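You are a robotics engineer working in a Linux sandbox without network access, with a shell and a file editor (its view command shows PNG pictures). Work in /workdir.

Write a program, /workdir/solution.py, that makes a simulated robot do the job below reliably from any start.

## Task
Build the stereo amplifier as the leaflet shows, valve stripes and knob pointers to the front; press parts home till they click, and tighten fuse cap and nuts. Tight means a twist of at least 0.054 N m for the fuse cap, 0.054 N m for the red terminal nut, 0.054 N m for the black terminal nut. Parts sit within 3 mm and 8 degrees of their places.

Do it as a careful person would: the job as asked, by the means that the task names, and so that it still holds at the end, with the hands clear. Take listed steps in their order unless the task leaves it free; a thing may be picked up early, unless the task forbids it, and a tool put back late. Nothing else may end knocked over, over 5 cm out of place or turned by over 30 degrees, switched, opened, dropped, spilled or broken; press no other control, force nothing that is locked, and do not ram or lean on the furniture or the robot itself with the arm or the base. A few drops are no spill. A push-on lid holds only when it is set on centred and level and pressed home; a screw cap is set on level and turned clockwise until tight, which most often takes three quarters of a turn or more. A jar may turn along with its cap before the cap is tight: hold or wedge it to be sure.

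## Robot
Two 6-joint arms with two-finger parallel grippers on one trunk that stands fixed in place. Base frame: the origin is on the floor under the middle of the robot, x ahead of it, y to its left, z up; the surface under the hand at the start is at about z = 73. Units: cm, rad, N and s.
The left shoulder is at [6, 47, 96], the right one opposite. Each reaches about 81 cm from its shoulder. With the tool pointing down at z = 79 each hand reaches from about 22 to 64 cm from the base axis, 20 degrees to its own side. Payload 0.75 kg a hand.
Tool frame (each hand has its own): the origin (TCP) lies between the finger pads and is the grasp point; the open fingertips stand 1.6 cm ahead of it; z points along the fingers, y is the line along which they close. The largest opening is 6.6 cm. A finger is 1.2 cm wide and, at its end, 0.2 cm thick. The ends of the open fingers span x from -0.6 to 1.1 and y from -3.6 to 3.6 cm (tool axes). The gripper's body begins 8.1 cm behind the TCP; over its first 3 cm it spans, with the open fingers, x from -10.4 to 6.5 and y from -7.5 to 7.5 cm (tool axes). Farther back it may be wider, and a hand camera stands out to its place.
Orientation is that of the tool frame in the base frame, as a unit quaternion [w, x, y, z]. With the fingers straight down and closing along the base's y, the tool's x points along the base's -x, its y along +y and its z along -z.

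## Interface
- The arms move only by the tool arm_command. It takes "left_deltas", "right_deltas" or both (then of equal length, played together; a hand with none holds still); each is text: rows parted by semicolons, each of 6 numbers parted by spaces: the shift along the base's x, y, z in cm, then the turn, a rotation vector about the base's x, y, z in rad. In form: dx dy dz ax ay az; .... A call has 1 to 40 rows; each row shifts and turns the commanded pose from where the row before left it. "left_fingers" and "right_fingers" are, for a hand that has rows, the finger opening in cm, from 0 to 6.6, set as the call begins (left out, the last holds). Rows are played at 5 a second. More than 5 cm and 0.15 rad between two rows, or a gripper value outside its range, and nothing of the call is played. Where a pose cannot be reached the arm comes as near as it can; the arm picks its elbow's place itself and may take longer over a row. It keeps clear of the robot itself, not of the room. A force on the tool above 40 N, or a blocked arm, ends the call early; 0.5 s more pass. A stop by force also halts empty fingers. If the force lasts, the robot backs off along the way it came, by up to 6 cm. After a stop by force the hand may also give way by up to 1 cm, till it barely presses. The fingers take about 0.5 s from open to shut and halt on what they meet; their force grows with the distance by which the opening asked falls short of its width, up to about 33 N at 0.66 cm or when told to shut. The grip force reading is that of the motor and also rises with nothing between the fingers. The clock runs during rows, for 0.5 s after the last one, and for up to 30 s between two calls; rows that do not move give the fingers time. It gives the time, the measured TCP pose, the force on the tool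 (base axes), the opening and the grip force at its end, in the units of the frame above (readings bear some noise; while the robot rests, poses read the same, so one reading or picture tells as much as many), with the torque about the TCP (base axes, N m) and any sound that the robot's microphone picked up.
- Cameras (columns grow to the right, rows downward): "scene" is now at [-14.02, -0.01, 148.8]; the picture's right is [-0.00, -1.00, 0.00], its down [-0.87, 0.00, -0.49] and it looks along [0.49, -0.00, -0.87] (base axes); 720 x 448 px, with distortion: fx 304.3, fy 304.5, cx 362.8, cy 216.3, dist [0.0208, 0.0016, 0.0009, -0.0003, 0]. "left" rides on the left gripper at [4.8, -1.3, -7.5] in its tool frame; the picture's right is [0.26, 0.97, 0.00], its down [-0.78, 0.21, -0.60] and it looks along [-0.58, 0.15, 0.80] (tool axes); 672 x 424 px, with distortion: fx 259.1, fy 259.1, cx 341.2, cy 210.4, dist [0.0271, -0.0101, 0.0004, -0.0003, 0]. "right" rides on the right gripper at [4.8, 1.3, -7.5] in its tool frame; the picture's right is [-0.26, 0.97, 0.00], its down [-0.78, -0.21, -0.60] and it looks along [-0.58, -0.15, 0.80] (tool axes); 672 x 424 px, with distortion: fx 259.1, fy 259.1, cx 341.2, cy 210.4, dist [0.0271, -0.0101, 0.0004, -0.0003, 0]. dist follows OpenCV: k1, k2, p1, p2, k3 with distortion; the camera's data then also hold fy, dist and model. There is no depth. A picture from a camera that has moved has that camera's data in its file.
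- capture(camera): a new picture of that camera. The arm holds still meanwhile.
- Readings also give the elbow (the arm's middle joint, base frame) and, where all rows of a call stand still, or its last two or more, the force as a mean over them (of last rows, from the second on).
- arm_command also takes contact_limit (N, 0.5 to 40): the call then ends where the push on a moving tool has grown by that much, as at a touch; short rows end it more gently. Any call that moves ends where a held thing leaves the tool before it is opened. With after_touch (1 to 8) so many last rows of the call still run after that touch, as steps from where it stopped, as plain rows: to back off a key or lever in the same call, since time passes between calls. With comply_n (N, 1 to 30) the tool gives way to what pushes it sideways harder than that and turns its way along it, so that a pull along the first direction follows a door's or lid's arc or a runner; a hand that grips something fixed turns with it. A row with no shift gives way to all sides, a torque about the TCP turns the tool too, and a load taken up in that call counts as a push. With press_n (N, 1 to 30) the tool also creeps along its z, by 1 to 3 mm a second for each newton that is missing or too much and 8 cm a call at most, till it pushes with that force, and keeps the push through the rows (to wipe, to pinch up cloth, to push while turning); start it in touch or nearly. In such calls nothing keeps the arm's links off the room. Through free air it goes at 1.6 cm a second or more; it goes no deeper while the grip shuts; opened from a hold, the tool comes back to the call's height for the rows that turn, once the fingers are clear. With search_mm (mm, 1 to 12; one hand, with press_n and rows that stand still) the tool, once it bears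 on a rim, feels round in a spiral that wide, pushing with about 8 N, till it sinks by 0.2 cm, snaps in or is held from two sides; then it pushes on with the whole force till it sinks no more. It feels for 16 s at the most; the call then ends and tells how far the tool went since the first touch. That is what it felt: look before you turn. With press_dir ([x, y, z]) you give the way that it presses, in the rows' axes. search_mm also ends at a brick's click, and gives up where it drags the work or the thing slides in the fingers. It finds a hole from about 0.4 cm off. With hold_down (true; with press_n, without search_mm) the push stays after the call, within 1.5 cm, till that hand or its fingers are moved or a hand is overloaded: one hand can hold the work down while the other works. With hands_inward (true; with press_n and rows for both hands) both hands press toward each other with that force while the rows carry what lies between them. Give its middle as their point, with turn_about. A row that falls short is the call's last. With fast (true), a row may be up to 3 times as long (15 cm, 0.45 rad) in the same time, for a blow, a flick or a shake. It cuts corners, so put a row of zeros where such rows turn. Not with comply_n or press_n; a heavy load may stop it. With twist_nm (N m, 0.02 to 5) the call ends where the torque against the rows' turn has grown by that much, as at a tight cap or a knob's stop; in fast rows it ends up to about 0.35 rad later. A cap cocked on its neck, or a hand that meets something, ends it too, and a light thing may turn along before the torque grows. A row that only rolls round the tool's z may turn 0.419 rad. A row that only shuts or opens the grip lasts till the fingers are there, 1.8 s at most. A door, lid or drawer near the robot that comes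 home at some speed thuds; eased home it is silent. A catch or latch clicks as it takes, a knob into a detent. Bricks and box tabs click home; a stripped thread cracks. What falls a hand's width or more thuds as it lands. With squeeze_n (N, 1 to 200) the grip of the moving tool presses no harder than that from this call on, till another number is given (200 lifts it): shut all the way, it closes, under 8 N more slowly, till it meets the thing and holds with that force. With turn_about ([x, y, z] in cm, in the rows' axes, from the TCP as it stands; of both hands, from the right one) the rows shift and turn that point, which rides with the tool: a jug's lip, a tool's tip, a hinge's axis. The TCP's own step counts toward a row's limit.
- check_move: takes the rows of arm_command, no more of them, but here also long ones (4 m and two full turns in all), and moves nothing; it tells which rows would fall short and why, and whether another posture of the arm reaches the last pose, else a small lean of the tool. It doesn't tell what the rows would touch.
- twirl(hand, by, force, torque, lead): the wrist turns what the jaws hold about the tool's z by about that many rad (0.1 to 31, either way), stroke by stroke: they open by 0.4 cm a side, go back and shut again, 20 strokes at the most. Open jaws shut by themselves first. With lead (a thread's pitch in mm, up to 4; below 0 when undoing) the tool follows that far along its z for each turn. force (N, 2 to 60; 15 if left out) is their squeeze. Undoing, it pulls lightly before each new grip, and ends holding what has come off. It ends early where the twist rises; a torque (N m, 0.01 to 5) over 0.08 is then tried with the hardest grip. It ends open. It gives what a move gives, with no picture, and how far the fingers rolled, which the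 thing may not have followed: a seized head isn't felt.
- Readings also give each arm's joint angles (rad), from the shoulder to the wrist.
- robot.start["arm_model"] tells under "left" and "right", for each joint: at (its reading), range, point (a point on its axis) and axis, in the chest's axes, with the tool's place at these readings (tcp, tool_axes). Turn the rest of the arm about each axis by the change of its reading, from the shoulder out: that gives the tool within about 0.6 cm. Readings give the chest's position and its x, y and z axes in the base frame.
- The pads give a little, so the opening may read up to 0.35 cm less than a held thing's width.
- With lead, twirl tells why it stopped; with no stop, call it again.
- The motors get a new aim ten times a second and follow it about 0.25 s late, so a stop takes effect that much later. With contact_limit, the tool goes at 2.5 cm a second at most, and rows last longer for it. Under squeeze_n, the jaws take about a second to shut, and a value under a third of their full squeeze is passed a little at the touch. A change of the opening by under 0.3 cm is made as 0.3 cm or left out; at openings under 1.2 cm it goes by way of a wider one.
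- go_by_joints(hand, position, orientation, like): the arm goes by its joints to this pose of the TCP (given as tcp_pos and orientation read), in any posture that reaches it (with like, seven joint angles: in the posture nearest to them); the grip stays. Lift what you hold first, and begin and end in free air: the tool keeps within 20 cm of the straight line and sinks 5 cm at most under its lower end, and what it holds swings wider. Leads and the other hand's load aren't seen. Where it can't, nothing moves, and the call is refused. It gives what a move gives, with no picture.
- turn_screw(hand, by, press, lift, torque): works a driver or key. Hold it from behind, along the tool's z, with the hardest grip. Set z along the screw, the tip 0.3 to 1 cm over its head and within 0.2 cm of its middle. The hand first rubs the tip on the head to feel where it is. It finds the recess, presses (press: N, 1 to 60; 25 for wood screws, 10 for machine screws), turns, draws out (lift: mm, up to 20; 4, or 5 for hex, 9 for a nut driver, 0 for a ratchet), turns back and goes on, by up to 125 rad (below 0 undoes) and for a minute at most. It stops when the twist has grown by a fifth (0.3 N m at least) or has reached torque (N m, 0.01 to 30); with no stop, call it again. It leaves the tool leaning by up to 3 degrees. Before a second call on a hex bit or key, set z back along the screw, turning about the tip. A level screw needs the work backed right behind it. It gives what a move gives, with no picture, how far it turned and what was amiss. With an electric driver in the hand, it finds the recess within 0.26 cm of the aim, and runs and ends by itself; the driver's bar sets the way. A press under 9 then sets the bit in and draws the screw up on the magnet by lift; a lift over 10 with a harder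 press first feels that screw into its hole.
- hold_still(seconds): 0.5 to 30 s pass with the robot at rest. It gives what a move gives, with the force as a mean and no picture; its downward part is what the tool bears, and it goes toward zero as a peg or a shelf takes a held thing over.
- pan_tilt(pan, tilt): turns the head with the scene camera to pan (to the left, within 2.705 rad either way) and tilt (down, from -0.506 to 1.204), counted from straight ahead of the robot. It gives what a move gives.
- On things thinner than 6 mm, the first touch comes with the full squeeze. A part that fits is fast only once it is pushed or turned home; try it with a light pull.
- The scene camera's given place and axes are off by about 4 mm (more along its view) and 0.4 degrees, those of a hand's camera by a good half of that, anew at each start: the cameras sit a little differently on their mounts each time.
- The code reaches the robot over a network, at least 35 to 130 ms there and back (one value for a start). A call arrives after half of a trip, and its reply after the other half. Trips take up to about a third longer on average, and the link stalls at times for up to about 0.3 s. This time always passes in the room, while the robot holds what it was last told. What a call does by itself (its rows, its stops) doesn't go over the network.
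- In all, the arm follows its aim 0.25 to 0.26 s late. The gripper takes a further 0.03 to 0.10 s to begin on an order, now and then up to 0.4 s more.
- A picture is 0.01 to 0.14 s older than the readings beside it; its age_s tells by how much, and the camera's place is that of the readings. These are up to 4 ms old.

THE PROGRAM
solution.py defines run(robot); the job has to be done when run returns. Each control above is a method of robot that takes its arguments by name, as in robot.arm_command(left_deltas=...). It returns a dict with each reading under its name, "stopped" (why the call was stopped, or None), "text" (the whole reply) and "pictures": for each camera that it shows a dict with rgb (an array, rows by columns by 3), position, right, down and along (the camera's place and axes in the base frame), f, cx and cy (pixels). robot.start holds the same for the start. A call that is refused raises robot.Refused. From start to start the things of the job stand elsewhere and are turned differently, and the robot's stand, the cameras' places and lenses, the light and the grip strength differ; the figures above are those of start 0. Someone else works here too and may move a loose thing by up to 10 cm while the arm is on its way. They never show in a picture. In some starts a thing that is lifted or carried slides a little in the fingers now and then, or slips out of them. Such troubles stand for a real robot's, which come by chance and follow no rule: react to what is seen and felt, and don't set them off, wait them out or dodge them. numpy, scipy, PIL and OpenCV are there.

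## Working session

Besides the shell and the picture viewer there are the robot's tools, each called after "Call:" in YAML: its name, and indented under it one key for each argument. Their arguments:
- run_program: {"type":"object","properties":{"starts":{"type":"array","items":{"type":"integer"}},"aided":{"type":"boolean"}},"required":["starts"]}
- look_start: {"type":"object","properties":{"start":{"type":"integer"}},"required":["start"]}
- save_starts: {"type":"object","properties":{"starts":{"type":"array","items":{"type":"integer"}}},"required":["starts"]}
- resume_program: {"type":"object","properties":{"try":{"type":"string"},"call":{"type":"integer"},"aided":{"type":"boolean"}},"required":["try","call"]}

Start 0 reads:
t: 0.0
left_tcp_pos: [33.15, 12.42, 98.13]
left_orientation: [-0.003, 0.001, 1.0, 0.006]
left_force: [0.3, 0.0, 0.6]
left_torque: [-0.01, 0.03, -0.04]
left_opening: 6.6
left_grasp_force: 0.1
left_joint angles: [0.906, 0.302, 0.0, 1.428, 0.0, 1.426, 0.904]
left_elbow: [15.01, 35.49, 122.9]
right_tcp_pos: [36.61, -20.24, 101.77]
right_orientation: [-0.004, -0.001, 1.0, -0.005]
right_force: [-0.3, -0.1, 0.1]
right_torque: [-0.03, 0.03, 0.01]
right_opening: 6.6
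right_grasp_force: 0.0
right_joint angles: [0.719, 0.175, 0.0, 1.491, 0.0, 1.491, 0.716]
right_elbow: [14.29, -39.71, 124.51]
chest position: [0.0, 0.02, 96.02]
chest axes: [[1.0, -0.0002, 0.0], [0.0002, 1.0, 0.0], [0.0, 0.0, 1.0]]
head pan, tilt: [-0.002, 1.054]
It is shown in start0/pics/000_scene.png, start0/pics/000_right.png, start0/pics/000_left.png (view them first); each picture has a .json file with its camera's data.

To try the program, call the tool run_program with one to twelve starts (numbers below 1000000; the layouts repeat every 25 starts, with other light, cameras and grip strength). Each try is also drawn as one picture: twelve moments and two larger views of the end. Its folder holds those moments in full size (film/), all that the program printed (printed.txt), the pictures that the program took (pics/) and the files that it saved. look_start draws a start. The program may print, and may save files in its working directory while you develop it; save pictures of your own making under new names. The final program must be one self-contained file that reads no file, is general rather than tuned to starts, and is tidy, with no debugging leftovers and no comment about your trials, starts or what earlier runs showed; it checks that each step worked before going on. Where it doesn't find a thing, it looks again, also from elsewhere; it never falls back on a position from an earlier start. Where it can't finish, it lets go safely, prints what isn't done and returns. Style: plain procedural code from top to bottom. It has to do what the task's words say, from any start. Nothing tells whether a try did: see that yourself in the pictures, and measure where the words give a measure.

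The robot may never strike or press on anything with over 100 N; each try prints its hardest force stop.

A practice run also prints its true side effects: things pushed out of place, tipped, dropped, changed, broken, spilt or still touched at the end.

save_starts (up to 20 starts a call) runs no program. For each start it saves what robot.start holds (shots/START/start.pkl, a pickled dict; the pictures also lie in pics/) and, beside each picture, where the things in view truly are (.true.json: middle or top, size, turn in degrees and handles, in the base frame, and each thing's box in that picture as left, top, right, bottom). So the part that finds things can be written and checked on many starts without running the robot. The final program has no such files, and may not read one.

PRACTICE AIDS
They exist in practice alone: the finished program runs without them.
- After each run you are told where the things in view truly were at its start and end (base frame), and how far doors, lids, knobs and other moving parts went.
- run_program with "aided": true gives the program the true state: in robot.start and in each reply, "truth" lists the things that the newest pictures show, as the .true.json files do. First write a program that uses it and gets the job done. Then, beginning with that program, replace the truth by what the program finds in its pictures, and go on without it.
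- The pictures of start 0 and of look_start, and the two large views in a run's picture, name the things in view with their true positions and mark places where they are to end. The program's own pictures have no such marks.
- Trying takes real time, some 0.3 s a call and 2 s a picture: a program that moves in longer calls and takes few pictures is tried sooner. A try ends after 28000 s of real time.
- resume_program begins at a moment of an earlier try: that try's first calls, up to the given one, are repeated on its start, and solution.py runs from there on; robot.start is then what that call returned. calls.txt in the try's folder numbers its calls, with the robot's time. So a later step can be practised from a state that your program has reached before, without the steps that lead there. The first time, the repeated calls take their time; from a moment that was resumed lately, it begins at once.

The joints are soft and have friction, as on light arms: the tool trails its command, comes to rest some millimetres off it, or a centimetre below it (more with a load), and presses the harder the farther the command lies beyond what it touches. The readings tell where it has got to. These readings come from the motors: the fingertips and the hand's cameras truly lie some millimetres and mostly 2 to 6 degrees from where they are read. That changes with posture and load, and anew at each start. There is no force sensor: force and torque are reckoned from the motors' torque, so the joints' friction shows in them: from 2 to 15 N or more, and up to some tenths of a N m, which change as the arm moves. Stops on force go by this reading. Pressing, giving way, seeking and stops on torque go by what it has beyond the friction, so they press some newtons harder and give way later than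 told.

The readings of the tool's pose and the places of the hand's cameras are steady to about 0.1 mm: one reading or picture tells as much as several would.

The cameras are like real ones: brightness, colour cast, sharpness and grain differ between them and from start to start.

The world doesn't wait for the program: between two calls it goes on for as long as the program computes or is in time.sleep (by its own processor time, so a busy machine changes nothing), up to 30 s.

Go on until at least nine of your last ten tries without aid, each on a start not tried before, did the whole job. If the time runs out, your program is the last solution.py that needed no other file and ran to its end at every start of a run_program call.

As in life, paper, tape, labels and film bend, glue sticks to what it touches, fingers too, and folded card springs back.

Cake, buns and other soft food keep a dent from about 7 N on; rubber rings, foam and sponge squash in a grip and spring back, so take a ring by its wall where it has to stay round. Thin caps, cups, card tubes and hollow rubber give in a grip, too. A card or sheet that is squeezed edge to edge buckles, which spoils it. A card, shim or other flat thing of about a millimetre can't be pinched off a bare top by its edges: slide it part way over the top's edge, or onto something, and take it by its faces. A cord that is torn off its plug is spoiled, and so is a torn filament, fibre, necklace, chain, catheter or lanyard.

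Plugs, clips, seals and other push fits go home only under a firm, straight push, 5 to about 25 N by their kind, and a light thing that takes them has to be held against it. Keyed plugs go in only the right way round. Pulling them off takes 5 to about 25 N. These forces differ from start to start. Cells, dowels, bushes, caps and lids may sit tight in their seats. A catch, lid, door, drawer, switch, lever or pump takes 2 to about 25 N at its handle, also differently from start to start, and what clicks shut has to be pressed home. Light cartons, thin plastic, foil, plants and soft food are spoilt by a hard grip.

```bash
cd /workdir && ls -laR . | head -50 && cat start0/pics/*.json && nproc && free -g && python3 -c "import cv2, scipy, numpy; print(cv2.__version__, scipy.__version__, numpy.__version__)"
```

```text
.:
total 16
drwxr-xr-x  4 agent agent 4096 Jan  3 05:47 .
drwxr-xr-x 22 root  root  4096 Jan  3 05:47 ..
drwxr-xr-x  2 agent agent 4096 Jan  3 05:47 pics
drwxr-xr-x  3 agent agent 4096 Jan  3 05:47 start0

./pics:
total 8
drwxr-xr-x 2 agent agent 4096 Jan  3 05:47 .
drwxr-xr-x 4 agent agent 4096 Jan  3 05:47 ..

./start0:
total 12
drwxr-xr-x 3 agent agent 4096 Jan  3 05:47 .
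drwxr-xr-x 4 agent agent 4096 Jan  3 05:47 ..
drwxr-xr-x 2 agent agent 4096 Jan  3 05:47 pics

./start0/pics:
total 1172
drwxr-xr-x 2 agent agent   4096 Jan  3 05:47 .
drwxr-xr-x 3 agent agent   4096 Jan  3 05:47 ..
-rw-r--r-- 1 agent agent    274 Jan  1  1970 000_left.json
-rw-r--r-- 1 agent agent 370241 Jan  1  1970 000_left.png
-rw-r--r-- 1 agent agent    277 Jan  1  1970 000_right.json
-rw-r--r-- 1 agent agent 347378 Jan  1  1970 000_right.png
-rw-r--r-- 1 agent agent    272 Jan  1  1970 000_scene.json
-rw-r--r-- 1 agent agent 456752 Jan  1  1970 000_scene.png
{"position": [28.43, 11.04, 105.75], "right": [-0.256, 0.9666, 0.0135], "down": [0.7806, 0.1984, 0.5927], "along": [0.5702, 0.1623, -0.8053], "f": 259.1, "cx": 341.2, "cy": 210.4, "fy": 259.1, "dist": [0.0271, -0.0101, 0.0004, -0.0003, 0], "model": "radial", "age_s": 0.034}{"position": [31.89, -18.83, 109.35], "right": [0.2534, 0.9673, -0.0104], "down": [0.7823, -0.1985, 0.5904], "along": [0.569, -0.1578, -0.8071], "f": 259.1, "cx": 341.2, "cy": 210.4, "fy": 259.1, "dist": [0.0271, -0.0101, 0.0004, -0.0003, 0], "model": "radial", "age_s": 0.025}{"position": [-14.02, -0.01, 148.8], "right": [-0.0018, -1.0, 0.0], "down": [-0.8699, 0.0015, -0.4933], "along": [0.4933, -0.0009, -0.8699], "f": 304.3, "cx": 362.8, "cy": 216.3, "fy": 304.5, "dist": [0.0208, 0.0016, 0.0009, -0.0003, 0], "model": "radial", "age_s": 0.047}2
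               total        used        free      shared  buff/cache   available
Mem:               3           0           3           0           0           3
Swap:              0           0           0
4.12.0 1.16.1 2.3.5
```

View /workdir/start0/pics/000_scene.png

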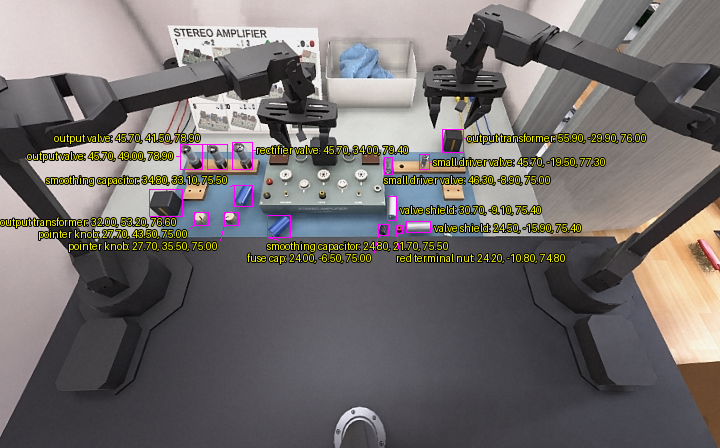

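View /workdir/start0/pics/000_left.png

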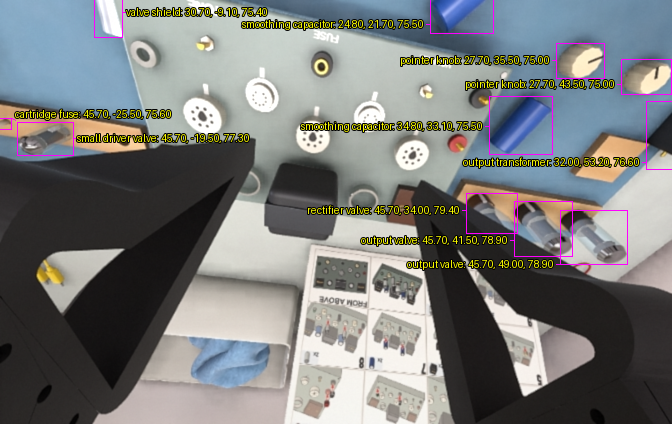

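View /workdir/start0/pics/000_right.png

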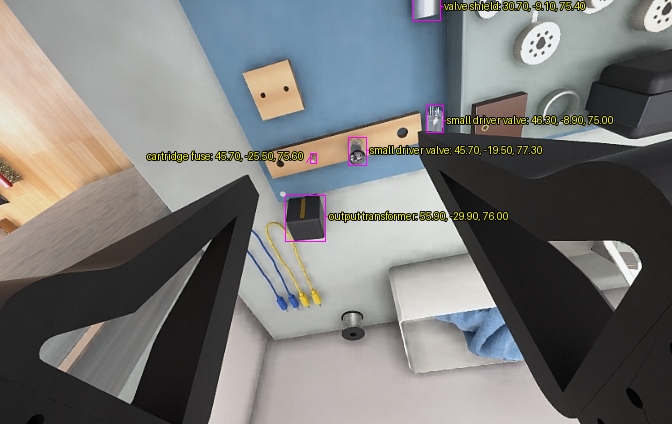

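Call:
save_starts:
  starts: [0,1,2,3,4,5,6,7,8,9,10,11,12,13,14,15,16,17,18,19]

```text
shots/0: start.pkl, pics/000_scene.true.json, pics/000_right.true.json, pics/000_left.true.json
shots/1: start.pkl, pics/000_scene.true.json, pics/000_right.true.json, pics/000_left.true.json
shots/2: start.pkl, pics/000_scene.true.json, pics/000_right.true.json, pics/000_left.true.json
shots/3: start.pkl, pics/000_scene.true.json, pics/000_right.true.json, pics/000_left.true.json
shots/4: start.pkl, pics/000_scene.true.json, pics/000_right.true.json, pics/000_left.true.json
shots/5: start.pkl, pics/000_scene.true.json, pics/000_right.true.json, pics/000_left.true.json
shots/6: start.pkl, pics/000_scene.true.json, pics/000_right.true.json, pics/000_left.true.json
shots/7: start.pkl, pics/000_scene.true.json, pics/000_right.true.json, pics/000_left.true.json
shots/8: start.pkl, pics/000_scene.true.json, pics/000_right.true.json, pics/000_left.true.json
shots/9: start.pkl, pics/000_scene.true.json, pics/000_right.true.json, pics/000_left.true.json
shots/10: start.pkl, pics/000_scene.true.json, pics/000_right.true.json, pics/000_left.true.json
shots/11: start.pkl, pics/000_scene.true.json, pics/000_right.true.json, pics/000_left.true.json
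shots/12: start.pkl, pics/000_scene.true.json, pics/000_right.true.json, pics/000_left.true.json
shots/13: start.pkl, pics/000_scene.true.json, pics/000_right.true.json, pics/000_left.true.json
shots/14: start.pkl, pics/000_scene.true.json, pics/000_right.true.json, pics/000_left.true.json
shots/15: start.pkl, pics/000_scene.true.json, pics/000_right.true.json, pics/000_left.true.json
shots/16: start.pkl, pics/000_scene.true.json, pics/000_right.true.json, pics/000_left.true.json
shots/17: start.pkl, pics/000_scene.true.json, pics/000_right.true.json, pics/000_left.true.json
shots/18: start.pkl, pics/000_scene.true.json, pics/000_right.true.json, pics/000_left.true.json
shots/19: start.pkl, pics/000_scene.true.json, pics/000_right.true.json, pics/000_left.true.json
```

Call:
look_start:
  start: 1

```text
t: 0.0
left_tcp_pos: [34.6, 7.65, 103.41]
left_orientation: [-0.005, 0.001, 1.0, 0.006]
left_force: [-0.2, -0.3, -0.1]
left_torque: [0.03, 0.01, 0.02]
left_opening: 6.6
left_grasp_force: 0.0
left_joint angles: [0.942, 0.482, 0.0, 0.97, 0.002, 1.707, 0.939]
left_elbow: [17.31, 31.5, 119.8]
right_tcp_pos: [34.46, -29.04, 106.16]
right_orientation: [-0.006, -0.001, 1.0, -0.003]
right_force: [0.3, 0.0, -0.3]
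right_torque: [0.02, -0.04, -0.01]
right_opening: 6.6
right_grasp_force: 0.0
right_joint angles: [0.562, -0.066, 0.0, 1.644, 0.002, 1.58, 0.56]
right_elbow: [9.31, -44.9, 126.29]
chest position: [0.01, 0.01, 95.99]
chest axes: [[1.0, 0.0, 0.0], [0.0, 1.0, 0.0], [0.0, 0.0, 1.0]]
head pan, tilt: [0.026, 0.747]
pictures: runs/002_start1/pics/000_scene.png, runs/002_start1/pics/000_right.png, runs/002_start1/pics/000_left.png
```

```bash
cd /workdir && cat shots/0/pics/000_scene.true.json; echo; cat shots/0/pics/000_left.true.json; echo; ls shots/0/pics; python3 -c "
import pickle
d=pickle.load(open('shots/0/start.pkl','rb'))
for k,v in d.items():
    if k=='pictures':
        for c,p in v.items(): print(c,{a:(b if a!='rgb' else b.shape) for a,b in p.items()})
    else: print(k,':',v)
"
```

```text
{"time_s": 0.0, "things": [{"name": "cartridge fuse", "centre": [45.7, -25.5, 75.6], "size": [0.6, 0.6, 3.2], "yaw": -90.0, "tilt": 0, "foot_top_z": [74.0, 77.2]}, {"name": "output valve", "centre": [45.7, 49.0, 78.9], "size": [3.1, 3.1, 9.4], "yaw": -115.0, "tilt": 0, "foot_top_z": [74.2, 83.6], "box": [180, 144, 202, 169]}, {"name": "rectifier valve", "centre": [45.7, 34.0, 79.4], "size": [4.0, 4.0, 10.4], "yaw": -70.0, "tilt": 0, "foot_top_z": [74.2, 84.6], "box": [232, 142, 252, 169]}, {"name": "output valve", "centre": [45.7, 41.5, 78.9], "size": [3.1, 3.1, 9.4], "yaw": -55.0, "tilt": 0, "foot_top_z": [74.2, 83.6], "box": [207, 144, 227, 169]}, {"name": "small driver valve", "centre": [46.3, -8.9, 75.0], "size": [2.1, 2.1, 5.6], "yaw": -94.0, "tilt": 90, "foot_top_z": [73.7, 76.3], "box": [384, 157, 392, 174]}, {"name": "valve shield", "centre": [30.7, -9.1, 75.4], "size": [2.8, 2.8, 6.3], "yaw": 85.0, "tilt": 90, "foot_top_z": [73.5, 77.3], "box": [387, 196, 396, 220]}, {"name":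 "smoothing capacitor", "centre": [34.8, 33.1, 75.5], "size": [3.0, 3.0, 5.8], "yaw": -105.0, "tilt": 90, "foot_top_z": [73.8, 77.2], "box": [234, 185, 252, 206]}, {"name": "output transformer", "centre": [32.0, 53.2, 76.6], "size": [5.2, 5.2, 6.2], "yaw": 86.0, "tilt": 90, "foot_top_z": [74.0, 79.2], "box": [149, 189, 182, 216]}, {"name": "pointer knob", "centre": [27.7, 43.5, 75.0], "size": [2.9, 3.0, 2.1], "yaw": -50.0, "tilt": 0, "foot_top_z": [74.0, 76.1], "box": [194, 212, 208, 225]}, {"name": "small driver valve", "centre": [45.7, -19.5, 77.3], "size": [2.1, 2.1, 5.6], "yaw": -120.0, "tilt": 0, "foot_top_z": [74.5, 80.1], "box": [419, 154, 429, 169]}, {"name": "valve shield", "centre": [24.5, -15.9, 75.4], "size": [2.8, 2.8, 6.3], "yaw": -178.0, "tilt": 90, "foot_top_z": [73.8, 77.0], "box": [406, 221, 430, 232]}, {"name": "smoothing capacitor", "centre": [24.8, 21.7, 75.5], "size": [3.0, 3.0, 5.8], "yaw": 51.0, "tilt": 90, "foot_top_z": [73.6, 77.4], "box": [267, 215, 290, 237]}, {"name": "output transformer", "centre": [55.9, -29.9, 76.0], "size": [5.2, 5.2, 6.2], "yaw": -7.0, "tilt": 77, "foot_top_z": [72.8, 79.2], "box": [442, 129, 463, 152]}, {"name": "pointer knob", "centre": [27.7, 35.5, 75.0], "size": [2.9, 3.0, 2.1], "yaw": -145.0, "tilt": 0, "foot_top_z": [74.0, 76.1], "box": [224, 212, 238, 225]}, {"name": "red terminal nut", "centre": [24.2, -10.8, 74.8], "size": [1.8, 1.8, 1.6], "yaw": -72.0, "tilt": 0, "foot_top_z": [74.0, 75.6], "box": [396, 225, 402, 233]}, {"name": "fuse cap", "centre": [24.0, -6.5, 75.0], "size": [2.0, 2.0, 2.5], "yaw": 162.0, "tilt": 89, "foot_top_z": [74.0, 76.0], "box": [378, 224, 388, 235]}]}
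{"time_s": 0.0, "things": [{"name": "cartridge fuse", "centre": [45.7, -25.5, 75.6], "size": [0.6, 0.6, 3.2], "yaw": -90.0, "tilt": 0, "foot_top_z": [74.0, 77.2], "box": [-4, 118, 11, 129]}, {"name": "output valve", "centre": [45.7, 49.0, 78.9], "size": [3.1, 3.1, 9.4], "yaw": -115.0, "tilt": 0, "foot_top_z": [74.2, 83.6], "box": [560, 210, 627, 264]}, {"name": "rectifier valve", "centre": [45.7, 34.0, 79.4], "size": [4.0, 4.0, 10.4], "yaw": -70.0, "tilt": 0, "foot_top_z": [74.2, 84.6], "box": [466, 193, 517, 233]}, {"name": "output valve", "centre": [45.7, 41.5, 78.9], "size": [3.1, 3.1, 9.4], "yaw": -55.0, "tilt": 0, "foot_top_z": [74.2, 83.6], "box": [514, 201, 572, 256]}, {"name": "small driver valve", "centre": [46.3, -8.9, 75.0], "size": [2.1, 2.1, 5.6], "yaw": -94.0, "tilt": 90, "foot_top_z": [73.7, 76.3]}, {"name": "valve shield", "centre": [30.7, -9.1, 75.4], "size": [2.8, 2.8, 6.3], "yaw": 85.0, "tilt": 90, "foot_top_z": [73.5, 77.3], "box": [94, -7, 122, 37]}, {"name": "smoothing capacitor", "centre": [34.8, 33.1, 75.5], "size": [3.0, 3.0, 5.8], "yaw": -105.0, "tilt": 90, "foot_top_z": [73.8, 77.2], "box": [489, 96, 552, 154]}, {"name": "output transformer", "centre": [32.0, 53.2, 76.6], "size": [5.2, 5.2, 6.2], "yaw": 86.0, "tilt": 90, "foot_top_z": [74.0, 79.2], "box": [646, 101, 686, 169]}, {"name": "pointer knob", "centre": [27.7, 43.5, 75.0], "size": [2.9, 3.0, 2.1], "yaw": -50.0, "tilt": 0, "foot_top_z": [74.0, 76.1], "box": [621, 59, 671, 94]}, {"name": "small driver valve", "centre": [45.7, -19.5, 77.3], "size": [2.1, 2.1, 5.6], "yaw": -120.0, "tilt": 0, "foot_top_z": [74.5, 80.1], "box": [17, 122, 73, 155]}, {"name": "valve shield", "centre": [24.5, -15.9, 75.4], "size": [2.8, 2.8, 6.3], "yaw": -178.0, "tilt": 90, "foot_top_z": [73.8, 77.0]}, {"name":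 "smoothing capacitor", "centre": [24.8, 21.7, 75.5], "size": [3.0, 3.0, 5.8], "yaw": 51.0, "tilt": 90, "foot_top_z": [73.6, 77.4], "box": [430, -7, 493, 33]}, {"name": "output transformer", "centre": [55.9, -29.9, 76.0], "size": [5.2, 5.2, 6.2], "yaw": -7.0, "tilt": 77, "foot_top_z": [72.8, 79.2]}, {"name": "pointer knob", "centre": [27.7, 35.5, 75.0], "size": [2.9, 3.0, 2.1], "yaw": -145.0, "tilt": 0, "foot_top_z": [74.0, 76.1], "box": [556, 43, 604, 78]}, {"name": "red terminal nut", "centre": [24.2, -10.8, 74.8], "size": [1.8, 1.8, 1.6], "yaw": -72.0, "tilt": 0, "foot_top_z": [74.0, 75.6]}, {"name": "fuse cap", "centre": [24.0, -6.5, 75.0], "size": [2.0, 2.0, 2.5], "yaw": 162.0, "tilt": 89, "foot_top_z": [74.0, 76.0]}]}
000_left.json
000_left.png
000_left.true.json
000_right.json
000_right.png
000_right.true.json
000_scene.json
000_scene.png
000_scene.true.json
stopped : None
text : t: 0.0
left_tcp_pos: [33.15, 12.42, 98.13]
left_orientation: [-0.003, 0.001, 1.0, 0.006]
left_force: [0.3, 0.0, 0.6]
left_torque: [-0.01, 0.03, -0.04]
left_opening: 6.6
left_grasp_force: 0.1
left_joint angles: [0.906, 0.302, 0.0, 1.428, 0.0, 1.426, 0.904]
left_elbow: [15.01, 35.49, 122.9]
right_tcp_pos: [36.61, -20.24, 101.77]
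right_orientation: [-0.004, -0.001, 1.0, -0.005]
right_force: [-0.3, -0.1, 0.1]
right_torque: [-0.03, 0.03, 0.01]
right_opening: 6.6
right_grasp_force: 0.0
right_joint angles: [0.719, 0.175, 0.0, 1.491, 0.0, 1.491, 0.716]
right_elbow: [14.29, -39.71, 124.51]
chest position: [0.0, 0.02, 96.02]
chest axes: [[1.0, -0.0002, 0.0], [0.0002, 1.0, 0.0], [0.0, 0.0, 1.0]]
head pan, tilt: [-0.002, 1.054]
t : 0.0
left_tcp_pos : [33.15, 12.42, 98.13]
left_orientation : [-0.003, 0.001, 1.0, 0.006]
left_force : [0.3, 0.0, 0.6]
left_torque : [-0.01, 0.03, -0.04]
left_opening : 6.6
left_grasp_force : 0.1
left_joint angles : [0.906, 0.302, 0.0, 1.428, 0.0, 1.426, 0.904]
left_elbow : [15.01, 35.49, 122.9]
right_tcp_pos : [36.61, -20.24, 101.77]
right_orientation : [-0.004, -0.001, 1.0, -0.005]
right_force : [-0.3, -0.1, 0.1]
right_torque : [-0.03, 0.03, 0.01]
right_opening : 6.6
right_grasp_force : 0.0
right_joint angles : [0.719, 0.175, 0.0, 1.491, 0.0, 1.491, 0.716]
right_elbow : [14.29, -39.71, 124.51]
chest position : [0.0, 0.02, 96.02]
chest axes : [[1.0, -0.0002, 0.0], [0.0002, 1.0, 0.0], [0.0, 0.0, 1.0]]
head pan, tilt : [-0.002, 1.054]
scene {'position': array([-1.402e+01, -1.000e-02,  1.488e+02]), 'right': array([-0.0018, -1.    ,  0.    ]), 'down': array([-0.8699,  0.0015, -0.4933]), 'along': array([ 0.4933, -0.0009, -0.8699]), 'f': 304.3, 'cx': 362.8, 'cy': 216.3, 'fy': 304.5, 'dist': array([ 0.0208,  0.0016,  0.0009, -0.0003,  0.    ]), 'model': 'radial', 'age_s': 0.047, 'rgb': (448, 720, 3)}
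right {'position': array([ 31.89, -18.83, 109.35]), 'right': array([ 0.2534,  0.9673, -0.0104]), 'down': array([ 0.7823, -0.1985,  0.5904]), 'along': array([ 0.569 , -0.1578, -0.8071]), 'f': 259.1, 'cx': 341.2, 'cy': 210.4, 'fy': 259.1, 'dist': array([ 0.0271, -0.0101,  0.0004, -0.0003,  0.    ]), 'model': 'radial', 'age_s': 0.025, 'rgb': (424, 672, 3)}
left {'position': array([ 28.43,  11.04, 105.75]), 'right': array([-0.256 ,  0.9666,  0.0135]), 'down': array([0.7806, 0.1984, 0.5927]), 'along': array([ 0.5702,  0.1623, -0.8053]), 'f': 259.1, 'cx': 341.2, 'cy': 210.4, 'fy': 259.1, 'dist': array([ 0.0271, -0.0101,  0.0004, -0.0003,  0.    ]), 'model': 'radial', 'age_s': 0.034, 'rgb': (424, 672, 3)}
arm_model : {'left': {'at': [0.90565, 0.30281, 0.00017, 1.4275, -0.00052, 1.42541, 0.90426], 'range': [[-3.05433, 3.05433], [-1.81514, 1.22173], [0.0, 0.0], [0.03491, 3.10669], [-3.05433, 3.05433], [-1.8326, 2.19911], [-3.05433, 3.05433]], 'point': [[6.0, 47.0, -4.8], [6.0, 47.0, 0.0], [6.0, 47.0, 0.0], [15.03, 35.49, 26.86], [27.21, 19.95, 23.68], [33.31, 12.18, 22.1], [33.22, 12.3, 11.62]], 'axis': [[0.0, 0.0, -1.0], [0.7868, 0.6172, 0.0], [0.0, 0.0, 0.0], [0.7868, 0.6172, 0.0], [-0.6093, 0.7769, 0.1588], [0.7869, 0.6171, 0.0006], [0.0083, -0.0115, 0.9999]], 'slides': [False, False, False, False, False, False, False], 'tcp': [33.15, 12.41, 2.12], 'tool_axes': [[-1.0, 0.0007, 0.0075], [0.0008, 0.9999, 0.0115], [-0.0075, 0.0115, -0.9999]]}, 'right': {'at': [0.71855, 0.17401, 0.0, 1.48981, 0.00052, 1.49069, 0.71593], 'range': [[-3.05433, 3.05433], [-1.81514, 1.22173], [0.0, 0.0], [0.03491, 3.10669], [-3.05433, 3.05433], [-1.8326, 2.19911], [-3.05433, 3.05433]], 'point': [[6.0, -47.0, -4.81], [6.0, -47.0, 0.0], [6.0, -47.0, 0.0], [14.33, -39.72, 28.52], [29.32, -26.61, 26.66], [36.81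, -20.06, 25.73], [36.7, -20.14, 15.25]], 'axis': [[0.0, 0.0, 1.0], [-0.6583, 0.7528, 0.0], [0.0, 0.0, 0.0], [-0.6583, 0.7528, 0.0], [0.7495, 0.6554, -0.0929], [-0.6582, 0.7528, 0.0006], [-0.0102, -0.0081, -0.9999]], 'slides': [False, False, False, False, False, False, False], 'tcp': [36.62, -20.22, 5.76], 'tool_axes': [[-1.0, -0.0017, 0.0094], [-0.0018, 1.0, -0.0081], [-0.0094, -0.0081, -0.9999]]}}
```

View /workdir/runs/002_start1/pics/000_scene.png

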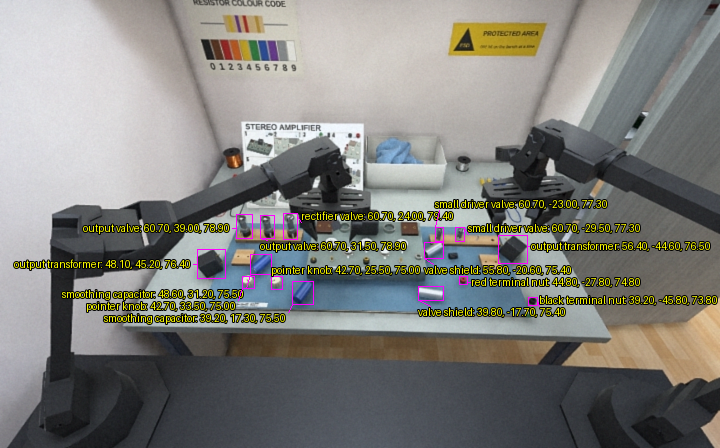

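```bash
cd /workdir && cat > tab.py <<'E'
import json,glob,sys,collections
by=collections.defaultdict(list)
for s in range(20):
    t={}
    for f in glob.glob(f'shots/{s}/pics/*.true.json'):
        for x in json.load(open(f))['things']:
            t[(x['name'],tuple(x['centre']))]=x
    for k,x in sorted(t.items()):
        by[k[0]].append((s,x))
for n,l in by.items():
    print(n, l[0][1]['size'], set(k for _,x in l for k in x))
    print('   '+' | '.join(f"{s}: {x['centre'][0]:.0f},{x['centre'][1]:.0f},{x['centre'][2]} y{x['yaw']:.0f} t{x['tilt']}" for s,x in l))
E
python3 tab.py
```

```text
cartridge fuse [0.6, 0.6, 3.2] {'size', 'yaw', 'centre', 'tilt', 'box', 'foot_top_z', 'name'}
   0: 46,-26,75.6 y-90 t0 | 1: 61,-36,75.6 y-90 t0 | 2: 56,-36,75.6 y-90 t0 | 3: 46,-26,75.6 y-90 t0 | 4: 56,-36,75.6 y-90 t0 | 5: 46,-26,75.6 y-90 t0 | 6: 46,-26,75.6 y-90 t0 | 7: 61,-36,75.6 y-90 t0 | 8: 56,-36,75.6 y-90 t0 | 9: 56,-36,75.6 y-90 t0 | 10: 46,-26,75.6 y-90 t0 | 11: 61,-36,75.6 y-90 t0 | 12: 61,-36,75.6 y-90 t0 | 13: 56,-36,75.6 y-90 t0 | 14: 46,-26,75.6 y-90 t0 | 15: 46,-26,75.6 y-90 t0 | 16: 46,-26,75.6 y-90 t0 | 17: 61,-36,75.6 y-90 t0 | 18: 46,-26,75.6 y-90 t0 | 19: 56,-36,75.6 y-90 t0
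fuse cap [2.0, 2.0, 2.5] {'size', 'yaw', 'centre', 'tilt', 'foot_top_z', 'name'}
   0: 24,-6,75.0 y162 t89 | 13: 36,-36,75.0 y-4 t89
output transformer [5.2, 5.2, 6.2] {'size', 'yaw', 'centre', 'tilt', 'box', 'foot_top_z', 'name'}
   0: 32,53,76.6 y86 t90 | 0: 56,-30,76.0 y-7 t77 | 1: 48,45,76.4 y90 t101 | 1: 56,-45,76.5 y-90 t100 | 2: 32,-35,76.6 y134 t90 | 2: 41,42,76.6 y82 t90 | 3: 32,52,76.6 y89 t90 | 3: 53,-37,75.6 y39 t90 | 4: 46,44,76.6 y90 t110 | 4: 64,-41,76.3 y0 t95 | 5: 23,24,76.6 y4 t90 | 5: 32,-37,76.1 y-90 t84 | 6: 32,53,76.6 y94 t90 | 6: 49,-40,75.6 y-34 t90 | 7: 40,-42,76.6 y-98 t90 | 7: 52,43,76.7 y90 t95 | 8: 27,-22,76.2 y-180 t101 | 8: 64,37,76.3 y0 t93 | 9: 31,-30,76.6 y174 t90 | 9: 46,45,76.5 y90 t109 | 10: 27,-31,76.6 y3 t90 | 10: 33,53,76.6 y93 t90 | 11: 34,37,76.4 y180 t95 | 11: 50,-46,76.2 y-90 t99 | 12: 41,41,76.6 y38 t90 | 12: 59,-48,76.0 y-101 t78 | 13: 45,42,76.9 y-170 t23 | 13: 48,-46,76.2 y-89 t103 | 14: 40,-32,76.9 y50 t23 | 14: 54,46,76.3 y0 t88 | 15: 35,52,76.9 y-16 t23 | 15: 49,-37,76.1 y-83 t90 | 16: 31,55,76.5 y90 t97 | 16: 47,-38,76.1 y-112 t90 | 17: 33,-25,76.3 y180 t94 | 17: 44,41,76.6 y27 t90 | 18: 28,-31,76.6 y-34 t90 | 18: 35,55,76.3 y90 t89 | 19: 44,43,76.6 y90 t90 | 19: 44,-47,76.1 y-53 t90
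output valve [3.1, 3.1, 9.4] {'size', 'yaw', 'centre', 'tilt', 'box', 'foot_top_z', 'name'}
   0: 46,42,78.9 y-55 t0 | 0: 46,49,78.9 y-115 t0 | 1: 61,32,78.9 y-55 t0 | 1: 61,39,78.9 y-115 t0 | 2: 56,32,78.9 y-55 t0 | 2: 56,39,78.9 y-115 t0 | 3: 46,42,78.9 y-55 t0 | 3: 46,49,78.9 y-115 t0 | 4: 56,32,78.9 y-55 t0 | 4: 56,39,78.9 y-115 t0 | 5: 46,42,78.9 y-55 t0 | 5: 46,49,78.9 y-115 t0 | 6: 46,42,78.9 y-55 t0 | 6: 46,49,78.9 y-115 t0 | 7: 61,32,78.9 y-55 t0 | 7: 61,39,78.9 y-115 t0 | 8: 56,32,78.9 y-55 t0 | 8: 56,39,78.9 y-115 t0 | 9: 56,32,78.9 y-55 t0 | 9: 56,39,78.9 y-115 t0 | 10: 46,42,78.9 y-55 t0 | 10: 46,49,78.9 y-115 t0 | 11: 61,32,78.9 y-55 t0 | 11: 61,39,78.9 y-115 t0 | 12: 61,32,78.9 y-55 t0 | 12: 61,39,78.9 y-115 t0 | 13: 56,32,78.9 y-55 t0 | 14: 46,42,78.9 y-55 t0 | 14: 46,49,78.9 y-115 t0 | 15: 46,42,78.9 y-55 t0 | 15: 46,49,78.9 y-115 t0 | 16: 46,42,78.9 y-55 t0 | 16: 46,49,78.9 y-115 t0 | 17: 61,32,78.9 y-55 t0 | 17: 61,39,78.9 y-115 t0 | 18: 46,42,78.9 y-55 t0 | 18: 46,49,78.9 y-115 t0 | 19: 56,32,78.9 y-55 t0 | 19: 56,39,78.9 y-115 t0
pointer knob [2.9, 3.0, 2.1] {'size', 'yaw', 'centre', 'tilt', 'box', 'foot_top_z', 'name'}
   0: 28,36,75.0 y-145 t0 | 0: 28,44,75.0 y-50 t0 | 1: 43,26,75.0 y-145 t0 | 1: 43,34,75.0 y-50 t0 | 2: 38,34,75.0 y-50 t0 | 2: 38,24,75.0 y149 t0 | 3: 28,44,75.0 y-50 t0 | 3: 29,37,75.0 y-156 t0 | 4: 37,32,75.0 y175 t0 | 4: 38,26,75.0 y-145 t0 | 5: 28,36,75.0 y-145 t0 | 5: 28,44,75.0 y-50 t0 | 6: 28,36,75.0 y-145 t0 | 6: 28,44,75.0 y-50 t0 | 7: 43,26,75.0 y-145 t0 | 7: 43,34,75.0 y-50 t0 | 8: 37,27,75.0 y178 t0 | 8: 38,34,75.0 y-50 t0 | 9: 39,24,75.0 y-41 t0 | 9: 41,35,75.0 y134 t0 | 10: 28,36,75.0 y-145 t0 | 10: 28,44,75.0 y-50 t0 | 11: 43,26,75.0 y-145 t0 | 11: 43,34,75.0 y-50 t0 | 12: 43,26,75.0 y-145 t0 | 12: 43,34,75.0 y-50 t0 |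 13: 38,26,75.0 y-145 t0 | 13: 38,34,75.0 y-50 t0 | 14: 28,36,75.0 y-145 t0 | 14: 29,45,75.0 y0 t0 | 15: 26,45,75.0 y77 t0 | 15: 28,36,75.0 y-145 t0 | 16: 28,36,75.0 y-145 t0 | 16: 28,44,75.0 y-50 t0 | 17: 43,26,75.0 y-145 t0 | 17: 43,34,75.0 y-50 t0 | 18: 28,36,75.0 y-145 t0 | 18: 28,44,75.0 y-50 t0 | 19: 38,26,75.0 y-145 t0 | 19: 38,34,75.0 y-50 t0
rectifier valve [4.0, 4.0, 10.4] {'size', 'yaw', 'centre', 'tilt', 'box', 'foot_top_z', 'name'}
   0: 46,34,79.4 y-70 t0 | 1: 61,24,79.4 y-70 t0 | 2: 56,24,79.4 y-70 t0 | 3: 46,34,79.4 y-70 t0 | 4: 56,24,79.4 y-70 t0 | 5: 46,34,79.4 y-70 t0 | 6: 46,34,79.4 y-70 t0 | 7: 61,24,79.4 y-70 t0 | 8: 56,24,79.4 y-70 t0 | 9: 56,24,79.4 y-70 t0 | 10: 46,34,79.4 y-70 t0 | 11: 61,24,79.4 y-70 t0 | 12: 61,24,79.4 y-70 t0 | 13: 56,24,79.4 y-70 t0 | 14: 46,34,79.4 y-70 t0 | 15: 46,34,79.4 y-70 t0 | 16: 46,34,79.4 y-70 t0 | 17: 61,24,79.4 y-70 t0 | 18: 46,34,79.4 y-70 t0 | 19: 56,24,79.4 y-70 t0
red terminal nut [1.8, 1.8, 1.6] {'size', 'yaw', 'centre', 'tilt', 'box', 'foot_top_z', 'name'}
   0: 24,-11,74.8 y-72 t0 | 1: 45,-28,74.8 y-135 t0 | 2: 38,-27,74.8 y-33 t0 | 3: 30,-22,74.8 y-33 t0 | 4: 51,-34,74.8 y66 t0 | 5: 24,-6,74.8 y143 t0 | 6: 24,-2,74.8 y-14 t0 | 7: 47,-28,74.8 y-69 t0 | 8: 52,-35,74.8 y122 t0 | 9: 36,-14,74.8 y123 t0 | 10: 26,-1,74.8 y-60 t0 | 11: 50,-32,74.8 y86 t0 | 12: 40,-30,74.8 y159 t0 | 13: 34,-28,74.8 y35 t0 | 14: 40,-22,74.8 y92 t0 | 15: 24,-26,74.8 y-84 t0 | 16: 26,-24,74.8 y-154 t0 | 17: 54,-22,74.8 y72 t0 | 18: 26,9,74.8 y114 t0 | 19: 50,-36,74.8 y150 t0
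small driver valve [2.1, 2.1, 5.6] {'size', 'yaw', 'centre', 'tilt', 'box', 'foot_top_z', 'name'}
   0: 46,-20,77.3 y-120 t0 | 0: 46,-9,75.0 y-94 t90 | 1: 61,-30,77.3 y-120 t0 | 1: 61,-23,77.3 y-75 t0 | 2: 56,-30,77.3 y-120 t0 | 2: 56,-23,77.3 y-75 t0 | 3: 46,-20,77.3 y-120 t0 | 3: 46,-13,77.3 y-75 t0 | 4: 56,-30,77.3 y-120 t0 | 4: 56,-23,77.3 y-75 t0 | 5: 46,-20,77.3 y-120 t0 | 5: 46,-13,77.3 y-75 t0 | 6: 46,-20,77.3 y-120 t0 | 6: 46,-13,77.3 y-75 t0 | 7: 61,-30,77.3 y-120 t0 | 7: 61,-23,77.3 y-75 t0 | 8: 56,-30,77.3 y-120 t0 | 8: 56,-23,77.3 y-75 t0 | 9: 56,-30,77.3 y-120 t0 | 9: 56,-19,75.0 y-84 t90 | 10: 46,-20,77.3 y-120 t0 | 10: 46,-13,77.3 y-75 t0 | 11: 61,-30,77.3 y-120 t0 | 11: 61,-23,77.3 y-75 t0 | 12: 61,-30,77.3 y-120 t0 | 12: 61,-23,77.3 y-75 t0 | 13: 56,-30,77.3 y-120 t0 | 13: 56,-23,77.3 y-75 t0 | 14: 46,-20,77.3 y-120 t0 | 14: 46,-13,77.3 y-75 t0 | 15: 46,-20,77.3 y-120 t0 | 15: 46,-13,77.3 y-75 t0 | 16: 46,-20,77.3 y-120 t0 | 16: 46,-13,77.3 y-75 t0 | 17: 61,-30,77.3 y-120 t0 | 17: 61,-23,77.3 y-75 t0 | 18: 46,-20,77.3 y-120 t0 | 18: 46,-13,77.3 y-75 t0 | 19: 56,-30,77.3 y-120 t0 | 19: 56,-23,77.3 y-75 t0
smoothing capacitor [3.0, 3.0, 5.8] {'size', 'yaw', 'centre', 'tilt', 'box', 'foot_top_z', 'name'}
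   0: 25,22,75.5 y51 t90 | 0: 35,33,75.5 y-105 t90 | 1: 39,17,75.5 y66 t90 | 1: 49,31,75.5 y59 t90 | 2: 49,20,75.5 y14 t90 | 2: 49,27,75.5 y-45 t90 | 3: 25,24,75.5 y-25 t90 | 3: 37,42,75.5 y16 t90 | 4: 35,4,75.5 y72 t90 | 4: 45,22,75.5 y-69 t90 | 5: 37,32,76.9 y-90 t0 | 5: 37,39,76.9 y-90 t0 | 6: 25,26,75.5 y8 t90 | 6: 40,39,75.5 y75 t90 | 7: 52,24,75.5 y-7 t90 | 7: 54,31,75.5 y50 t90 | 8: 35,7,75.5 y-39 t90 | 8: 45,32,75.5 y-95 t90 | 9: 47,22,76.9 y-90 t0 | 9: 47,29,76.9 y-90 t0 | 10: 25,18,75.5 y66 t90 | 10: 34,34,75.5 y45 t90 | 11: 39,12,75.5 y-35 t90 | 11: 40,19,75.5 y-121 t90 | 12: 44,20,75.5 y16 t90 | 12: 52,22,76.9 y-90 t0 | 13: 36,16,75.5 y-91 t90 | 13: 44,30,75.5 y62 t90 | 14: 35,34,75.5 y-112 t90 | 14: 40,40,75.5 y-95 t90 | 15: 33,41,75.5 y-88 t90 | 15: 36,36,75.5 y66 t90 | 16: 26,21,75.5 y71 t90 | 16: 32,30,75.5 y-84 t90 | 17: 40,5,75.5 y-79 t90 | 17: 40,19,75.5 y-53 t90 | 18: 34,33,75.5 y-47 t90 | 18: 37,39,76.9 y-90 t0 | 19: 35,12,75.5 y-14 t90 | 19: 35,-0,75.5 y-61 t90
valve shield [2.8, 2.8, 6.3] {'size', 'yaw', 'centre', 'tilt', 'box', 'foot_top_z', 'name'}
   0: 24,-16,75.4 y-178 t90 | 0: 31,-9,75.4 y85 t90 | 1: 40,-18,75.4 y-9 t90 | 1: 56,-21,75.4 y36 t90 | 2: 36,-9,75.4 y-112 t90 | 2: 50,-20,75.4 y151 t90 | 3: 32,-16,75.4 y-70 t90 | 3: 40,-22,75.4 y-36 t90 | 4: 35,-10,75.4 y-137 t90 | 4: 35,-20,75.4 y-57 t90 | 5: 40,-12,75.4 y-31 t90 | 5: 41,-24,75.4 y48 t90 | 6: 31,-12,75.4 y-19 t90 | 6: 41,-22,75.4 y13 t90 | 7: 53,-22,75.4 y83 t90 | 7: 55,-30,75.4 y41 t90 | 8: 46,-22,75.4 y-164 t90 | 8: 47,-28,75.4 y-116 t90 | 9: 42,-22,75.4 y93 t90 | 9: 44,-29,75.4 y8 t90 | 10: 24,-20,75.4 y98 t90 | 10: 39,-22,75.4 y-89 t90 | 11: 40,-20,75.4 y-3 t90 | 11: 42,-8,75.4 y0 t90 | 12: 39,-4,75.4 y-94 t90 | 12: 56,-33,75.4 y22 t90 | 13: 48,-22,75.4 y-47 t90 | 13: 51,-28,75.4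 y0 t90 | 14: 24,3,75.4 y-86 t90 | 14: 36,-23,75.4 y-82 t90 | 15: 26,-5,75.4 y-15 t90 | 15: 28,-11,75.4 y-91 t90 | 16: 25,-2,75.4 y-164 t90 | 16: 38,-17,75.4 y-142 t90 | 17: 42,-24,75.4 y-16 t90 | 17: 55,-31,75.4 y-147 t90 | 18: 26,-20,75.4 y64 t90 | 18: 34,-21,75.4 y48 t90 | 19: 42,-35,75.4 y15 t90 | 19: 50,-32,75.4 y-72 t90
black terminal nut [1.8, 1.8, 1.6] {'size', 'yaw', 'centre', 'tilt', 'box', 'foot_top_z', 'name'}
   1: 39,-46,73.8 y-110 t0 | 2: 65,-38,73.8 y100 t0 | 3: 32,-34,74.8 y-44 t0 | 4: 34,-48,73.8 y135 t180 | 5: 42,-40,73.8 y51 t0 | 6: 36,-36,73.8 y-130 t0 | 7: 48,-47,73.8 y-64 t0 | 8: 56,-47,73.8 y29 t0 | 9: 60,-47,73.8 y-91 t0 | 10: 57,-27,73.8 y-60 t90 | 11: 40,-47,73.8 y99 t180 | 12: 36,-42,74.8 y112 t0 | 13: 26,-34,73.8 y-129 t180 | 14: 49,-30,74.8 y-81 t0 | 15: 23,-21,74.8 y-158 t0 | 16: 26,-32,74.8 y55 t0 | 17: 42,-45,73.8 y-103 t0 | 18: 40,-40,73.8 y-84 t0 | 19: 30,-25,74.8 y156 t0
```

```bash
cd /workdir && python3 -c "
import pickle,cv2,numpy as np
ims=[]
for s in range(2,8):
    d=pickle.load(open(f'shots/{s}/start.pkl','rb'))
    ims.append(d['pictures']['scene']['rgb'][:,:,::-1])
cv2.imwrite('/tmp/m.png',np.vstack([np.hstack(ims[i:i+2]) for i in (0,2,4)]))
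for s in range(20):
    d=pickle.load(open(f'shots/{s}/start.pkl','rb'))
    p=d['pictures']
    print(s,d['left_tcp_pos'],d['right_tcp_pos'],d['head pan, tilt'],p['scene']['position'],p['scene']['f'],p['left']['f'],p['right']['f'],p['left']['rgb'].shape,p['scene']['rgb'].shape, d['chest position'])
"
```

```text
0 [33.15, 12.42, 98.13] [36.61, -20.24, 101.77] [-0.002, 1.054] [-1.402e+01 -1.000e-02  1.488e+02] 304.3 259.1 259.1 (424, 672, 3) (448, 720, 3) [0.0, 0.02, 96.02]
1 [34.6, 7.65, 103.41] [34.46, -29.04, 106.16] [0.026, 0.747] [-12.31   0.21 151.13] 324.7 259.1 259.1 (424, 672, 3) (448, 720, 3) [0.01, 0.01, 95.99]
2 [29.02, 1.29, 105.4] [40.68, -29.53, 103.75] [0.024, 0.862] [-12.86   0.19 150.21] 342.7 259.1 259.1 (424, 672, 3) (448, 720, 3) [-0.01, -0.0, 96.0]
3 [27.09, 10.41, 106.89] [38.02, -27.18, 101.17] [0.293, 0.941] [-13.62   2.14 149.61] 341.9 259.1 259.1 (424, 672, 3) (448, 720, 3) [-0.0, -0.0, 96.02]
4 [35.22, 4.17, 98.05] [38.69, -30.68, 107.23] [0.117, 1.021] [-13.86   0.81 149.03] 377.6 259.1 259.1 (424, 672, 3) (448, 720, 3) [0.01, -0.0, 96.01]
5 [28.29, 6.47, 105.92] [37.73, -31.85, 107.93] [-0.105, 0.85] [-12.84  -0.83 150.29] 345.2 259.1 259.1 (424, 672, 3) (448, 720, 3) [-0.0, -0.0, 95.99]
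6 [34.95, 5.58, 100.02] [31.41, -16.51, 107.23] [0.059, 0.96] [-13.43   0.43 149.46] 305.8 259.1 259.1 (424, 672, 3) (448, 720, 3) [-0.0, 0.01, 96.0]
7 [34.53, 7.97, 97.99] [33.25, -25.45, 108.24] [0.099, 0.757] [-12.39   0.83 151.05] 381.5 259.1 259.1 (424, 672, 3) (448, 720, 3) [-0.0, 0.01, 96.0]
8 [35.29, 2.86, 97.94] [32.53, -26.31, 110.66] [-0.152, 0.881] [-13.05  -1.17 150.05] 279.1 259.1 259.1 (424, 672, 3) (448, 720, 3) [-0.0, 0.0, 96.0]
9 [28.73, 4.31, 105.26] [36.78, -30.12, 107.87] [0.056, 0.838] [-12.76   0.44 150.39] 327.3 259.1 259.1 (424, 672, 3) (448, 720, 3) [-0.0, 0.0, 96.0]
10 [34.4, 8.37, 102.51] [30.23, -18.52, 110.99] [0.054, 0.888] [-13.02   0.42 149.99] 360.6 259.1 259.1 (424, 672, 3) (448, 720, 3) [0.0, -0.01, 96.0]
11 [28.96, 1.97, 103.77] [43.09, -37.11, 102.5] [0.003, 0.82] [-1.2640e+01  2.0000e-02  1.5054e+02] 343.4 259.1 259.1 (424, 672, 3) (448, 720, 3) [-0.01, 0.02, 95.99]
12 [34.73, 6.63, 98.0] [38.55, -31.41, 110.11] [0.077, 0.963] [-13.45   0.55 149.44] 354.7 259.1 259.1 (424, 672, 3) (448, 720, 3) [-0.01, -0.01, 96.01]
13 [35.37, -0.53, 97.84] [43.29, -41.1, 104.78] [-0.14, 0.876] [-13.01  -1.08 150.09] 315.9 259.1 259.1 (424, 672, 3) (448, 720, 3) [-0.01, -0.01, 95.99]
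14 [33.2, 12.47, 98.16] [35.87, -26.27, 104.73] [0.063, 0.866] [-12.9    0.49 150.17] 304.7 259.1 259.1 (424, 672, 3) (448, 720, 3) [-0.0, 0.01, 95.99]
15 [34.71, 7.09, 98.07] [37.2, -19.12, 102.94] [0.154, 0.976] [-13.59   1.11 149.35] 376.3 259.1 259.1 (424, 672, 3) (448, 720, 3) [-0.01, -0.01, 95.98]
16 [34.3, 8.92, 103.77] [38.54, -25.47, 102.45] [0.293, 0.942] [-13.63   2.14 149.58] 330.6 259.1 259.1 (424, 672, 3) (448, 720, 3) [0.01, -0.01, 95.99]
17 [34.74, 6.97, 97.97] [33.86, -24.55, 109.57] [0.068, 0.962] [-13.45   0.5  149.44] 381.8 259.1 259.1 (424, 672, 3) (448, 720, 3) [-0.0, -0.01, 95.99]
18 [28.15, 7.28, 106.08] [31.19, -16.92, 105.78] [0.318, 0.841] [-13.15   2.49 150.37] 312.6 259.1 259.1 (424, 672, 3) (448, 720, 3) [0.01, 0.01, 95.98]
19 [28.91, 2.32, 103.45] [32.21, -26.7, 108.09] [-0.168, 0.946] [-13.43  -1.22 149.56] 284.8 259.1 259.1 (424, 672, 3) (448, 720, 3) [0.01, -0.01, 96.0]
```

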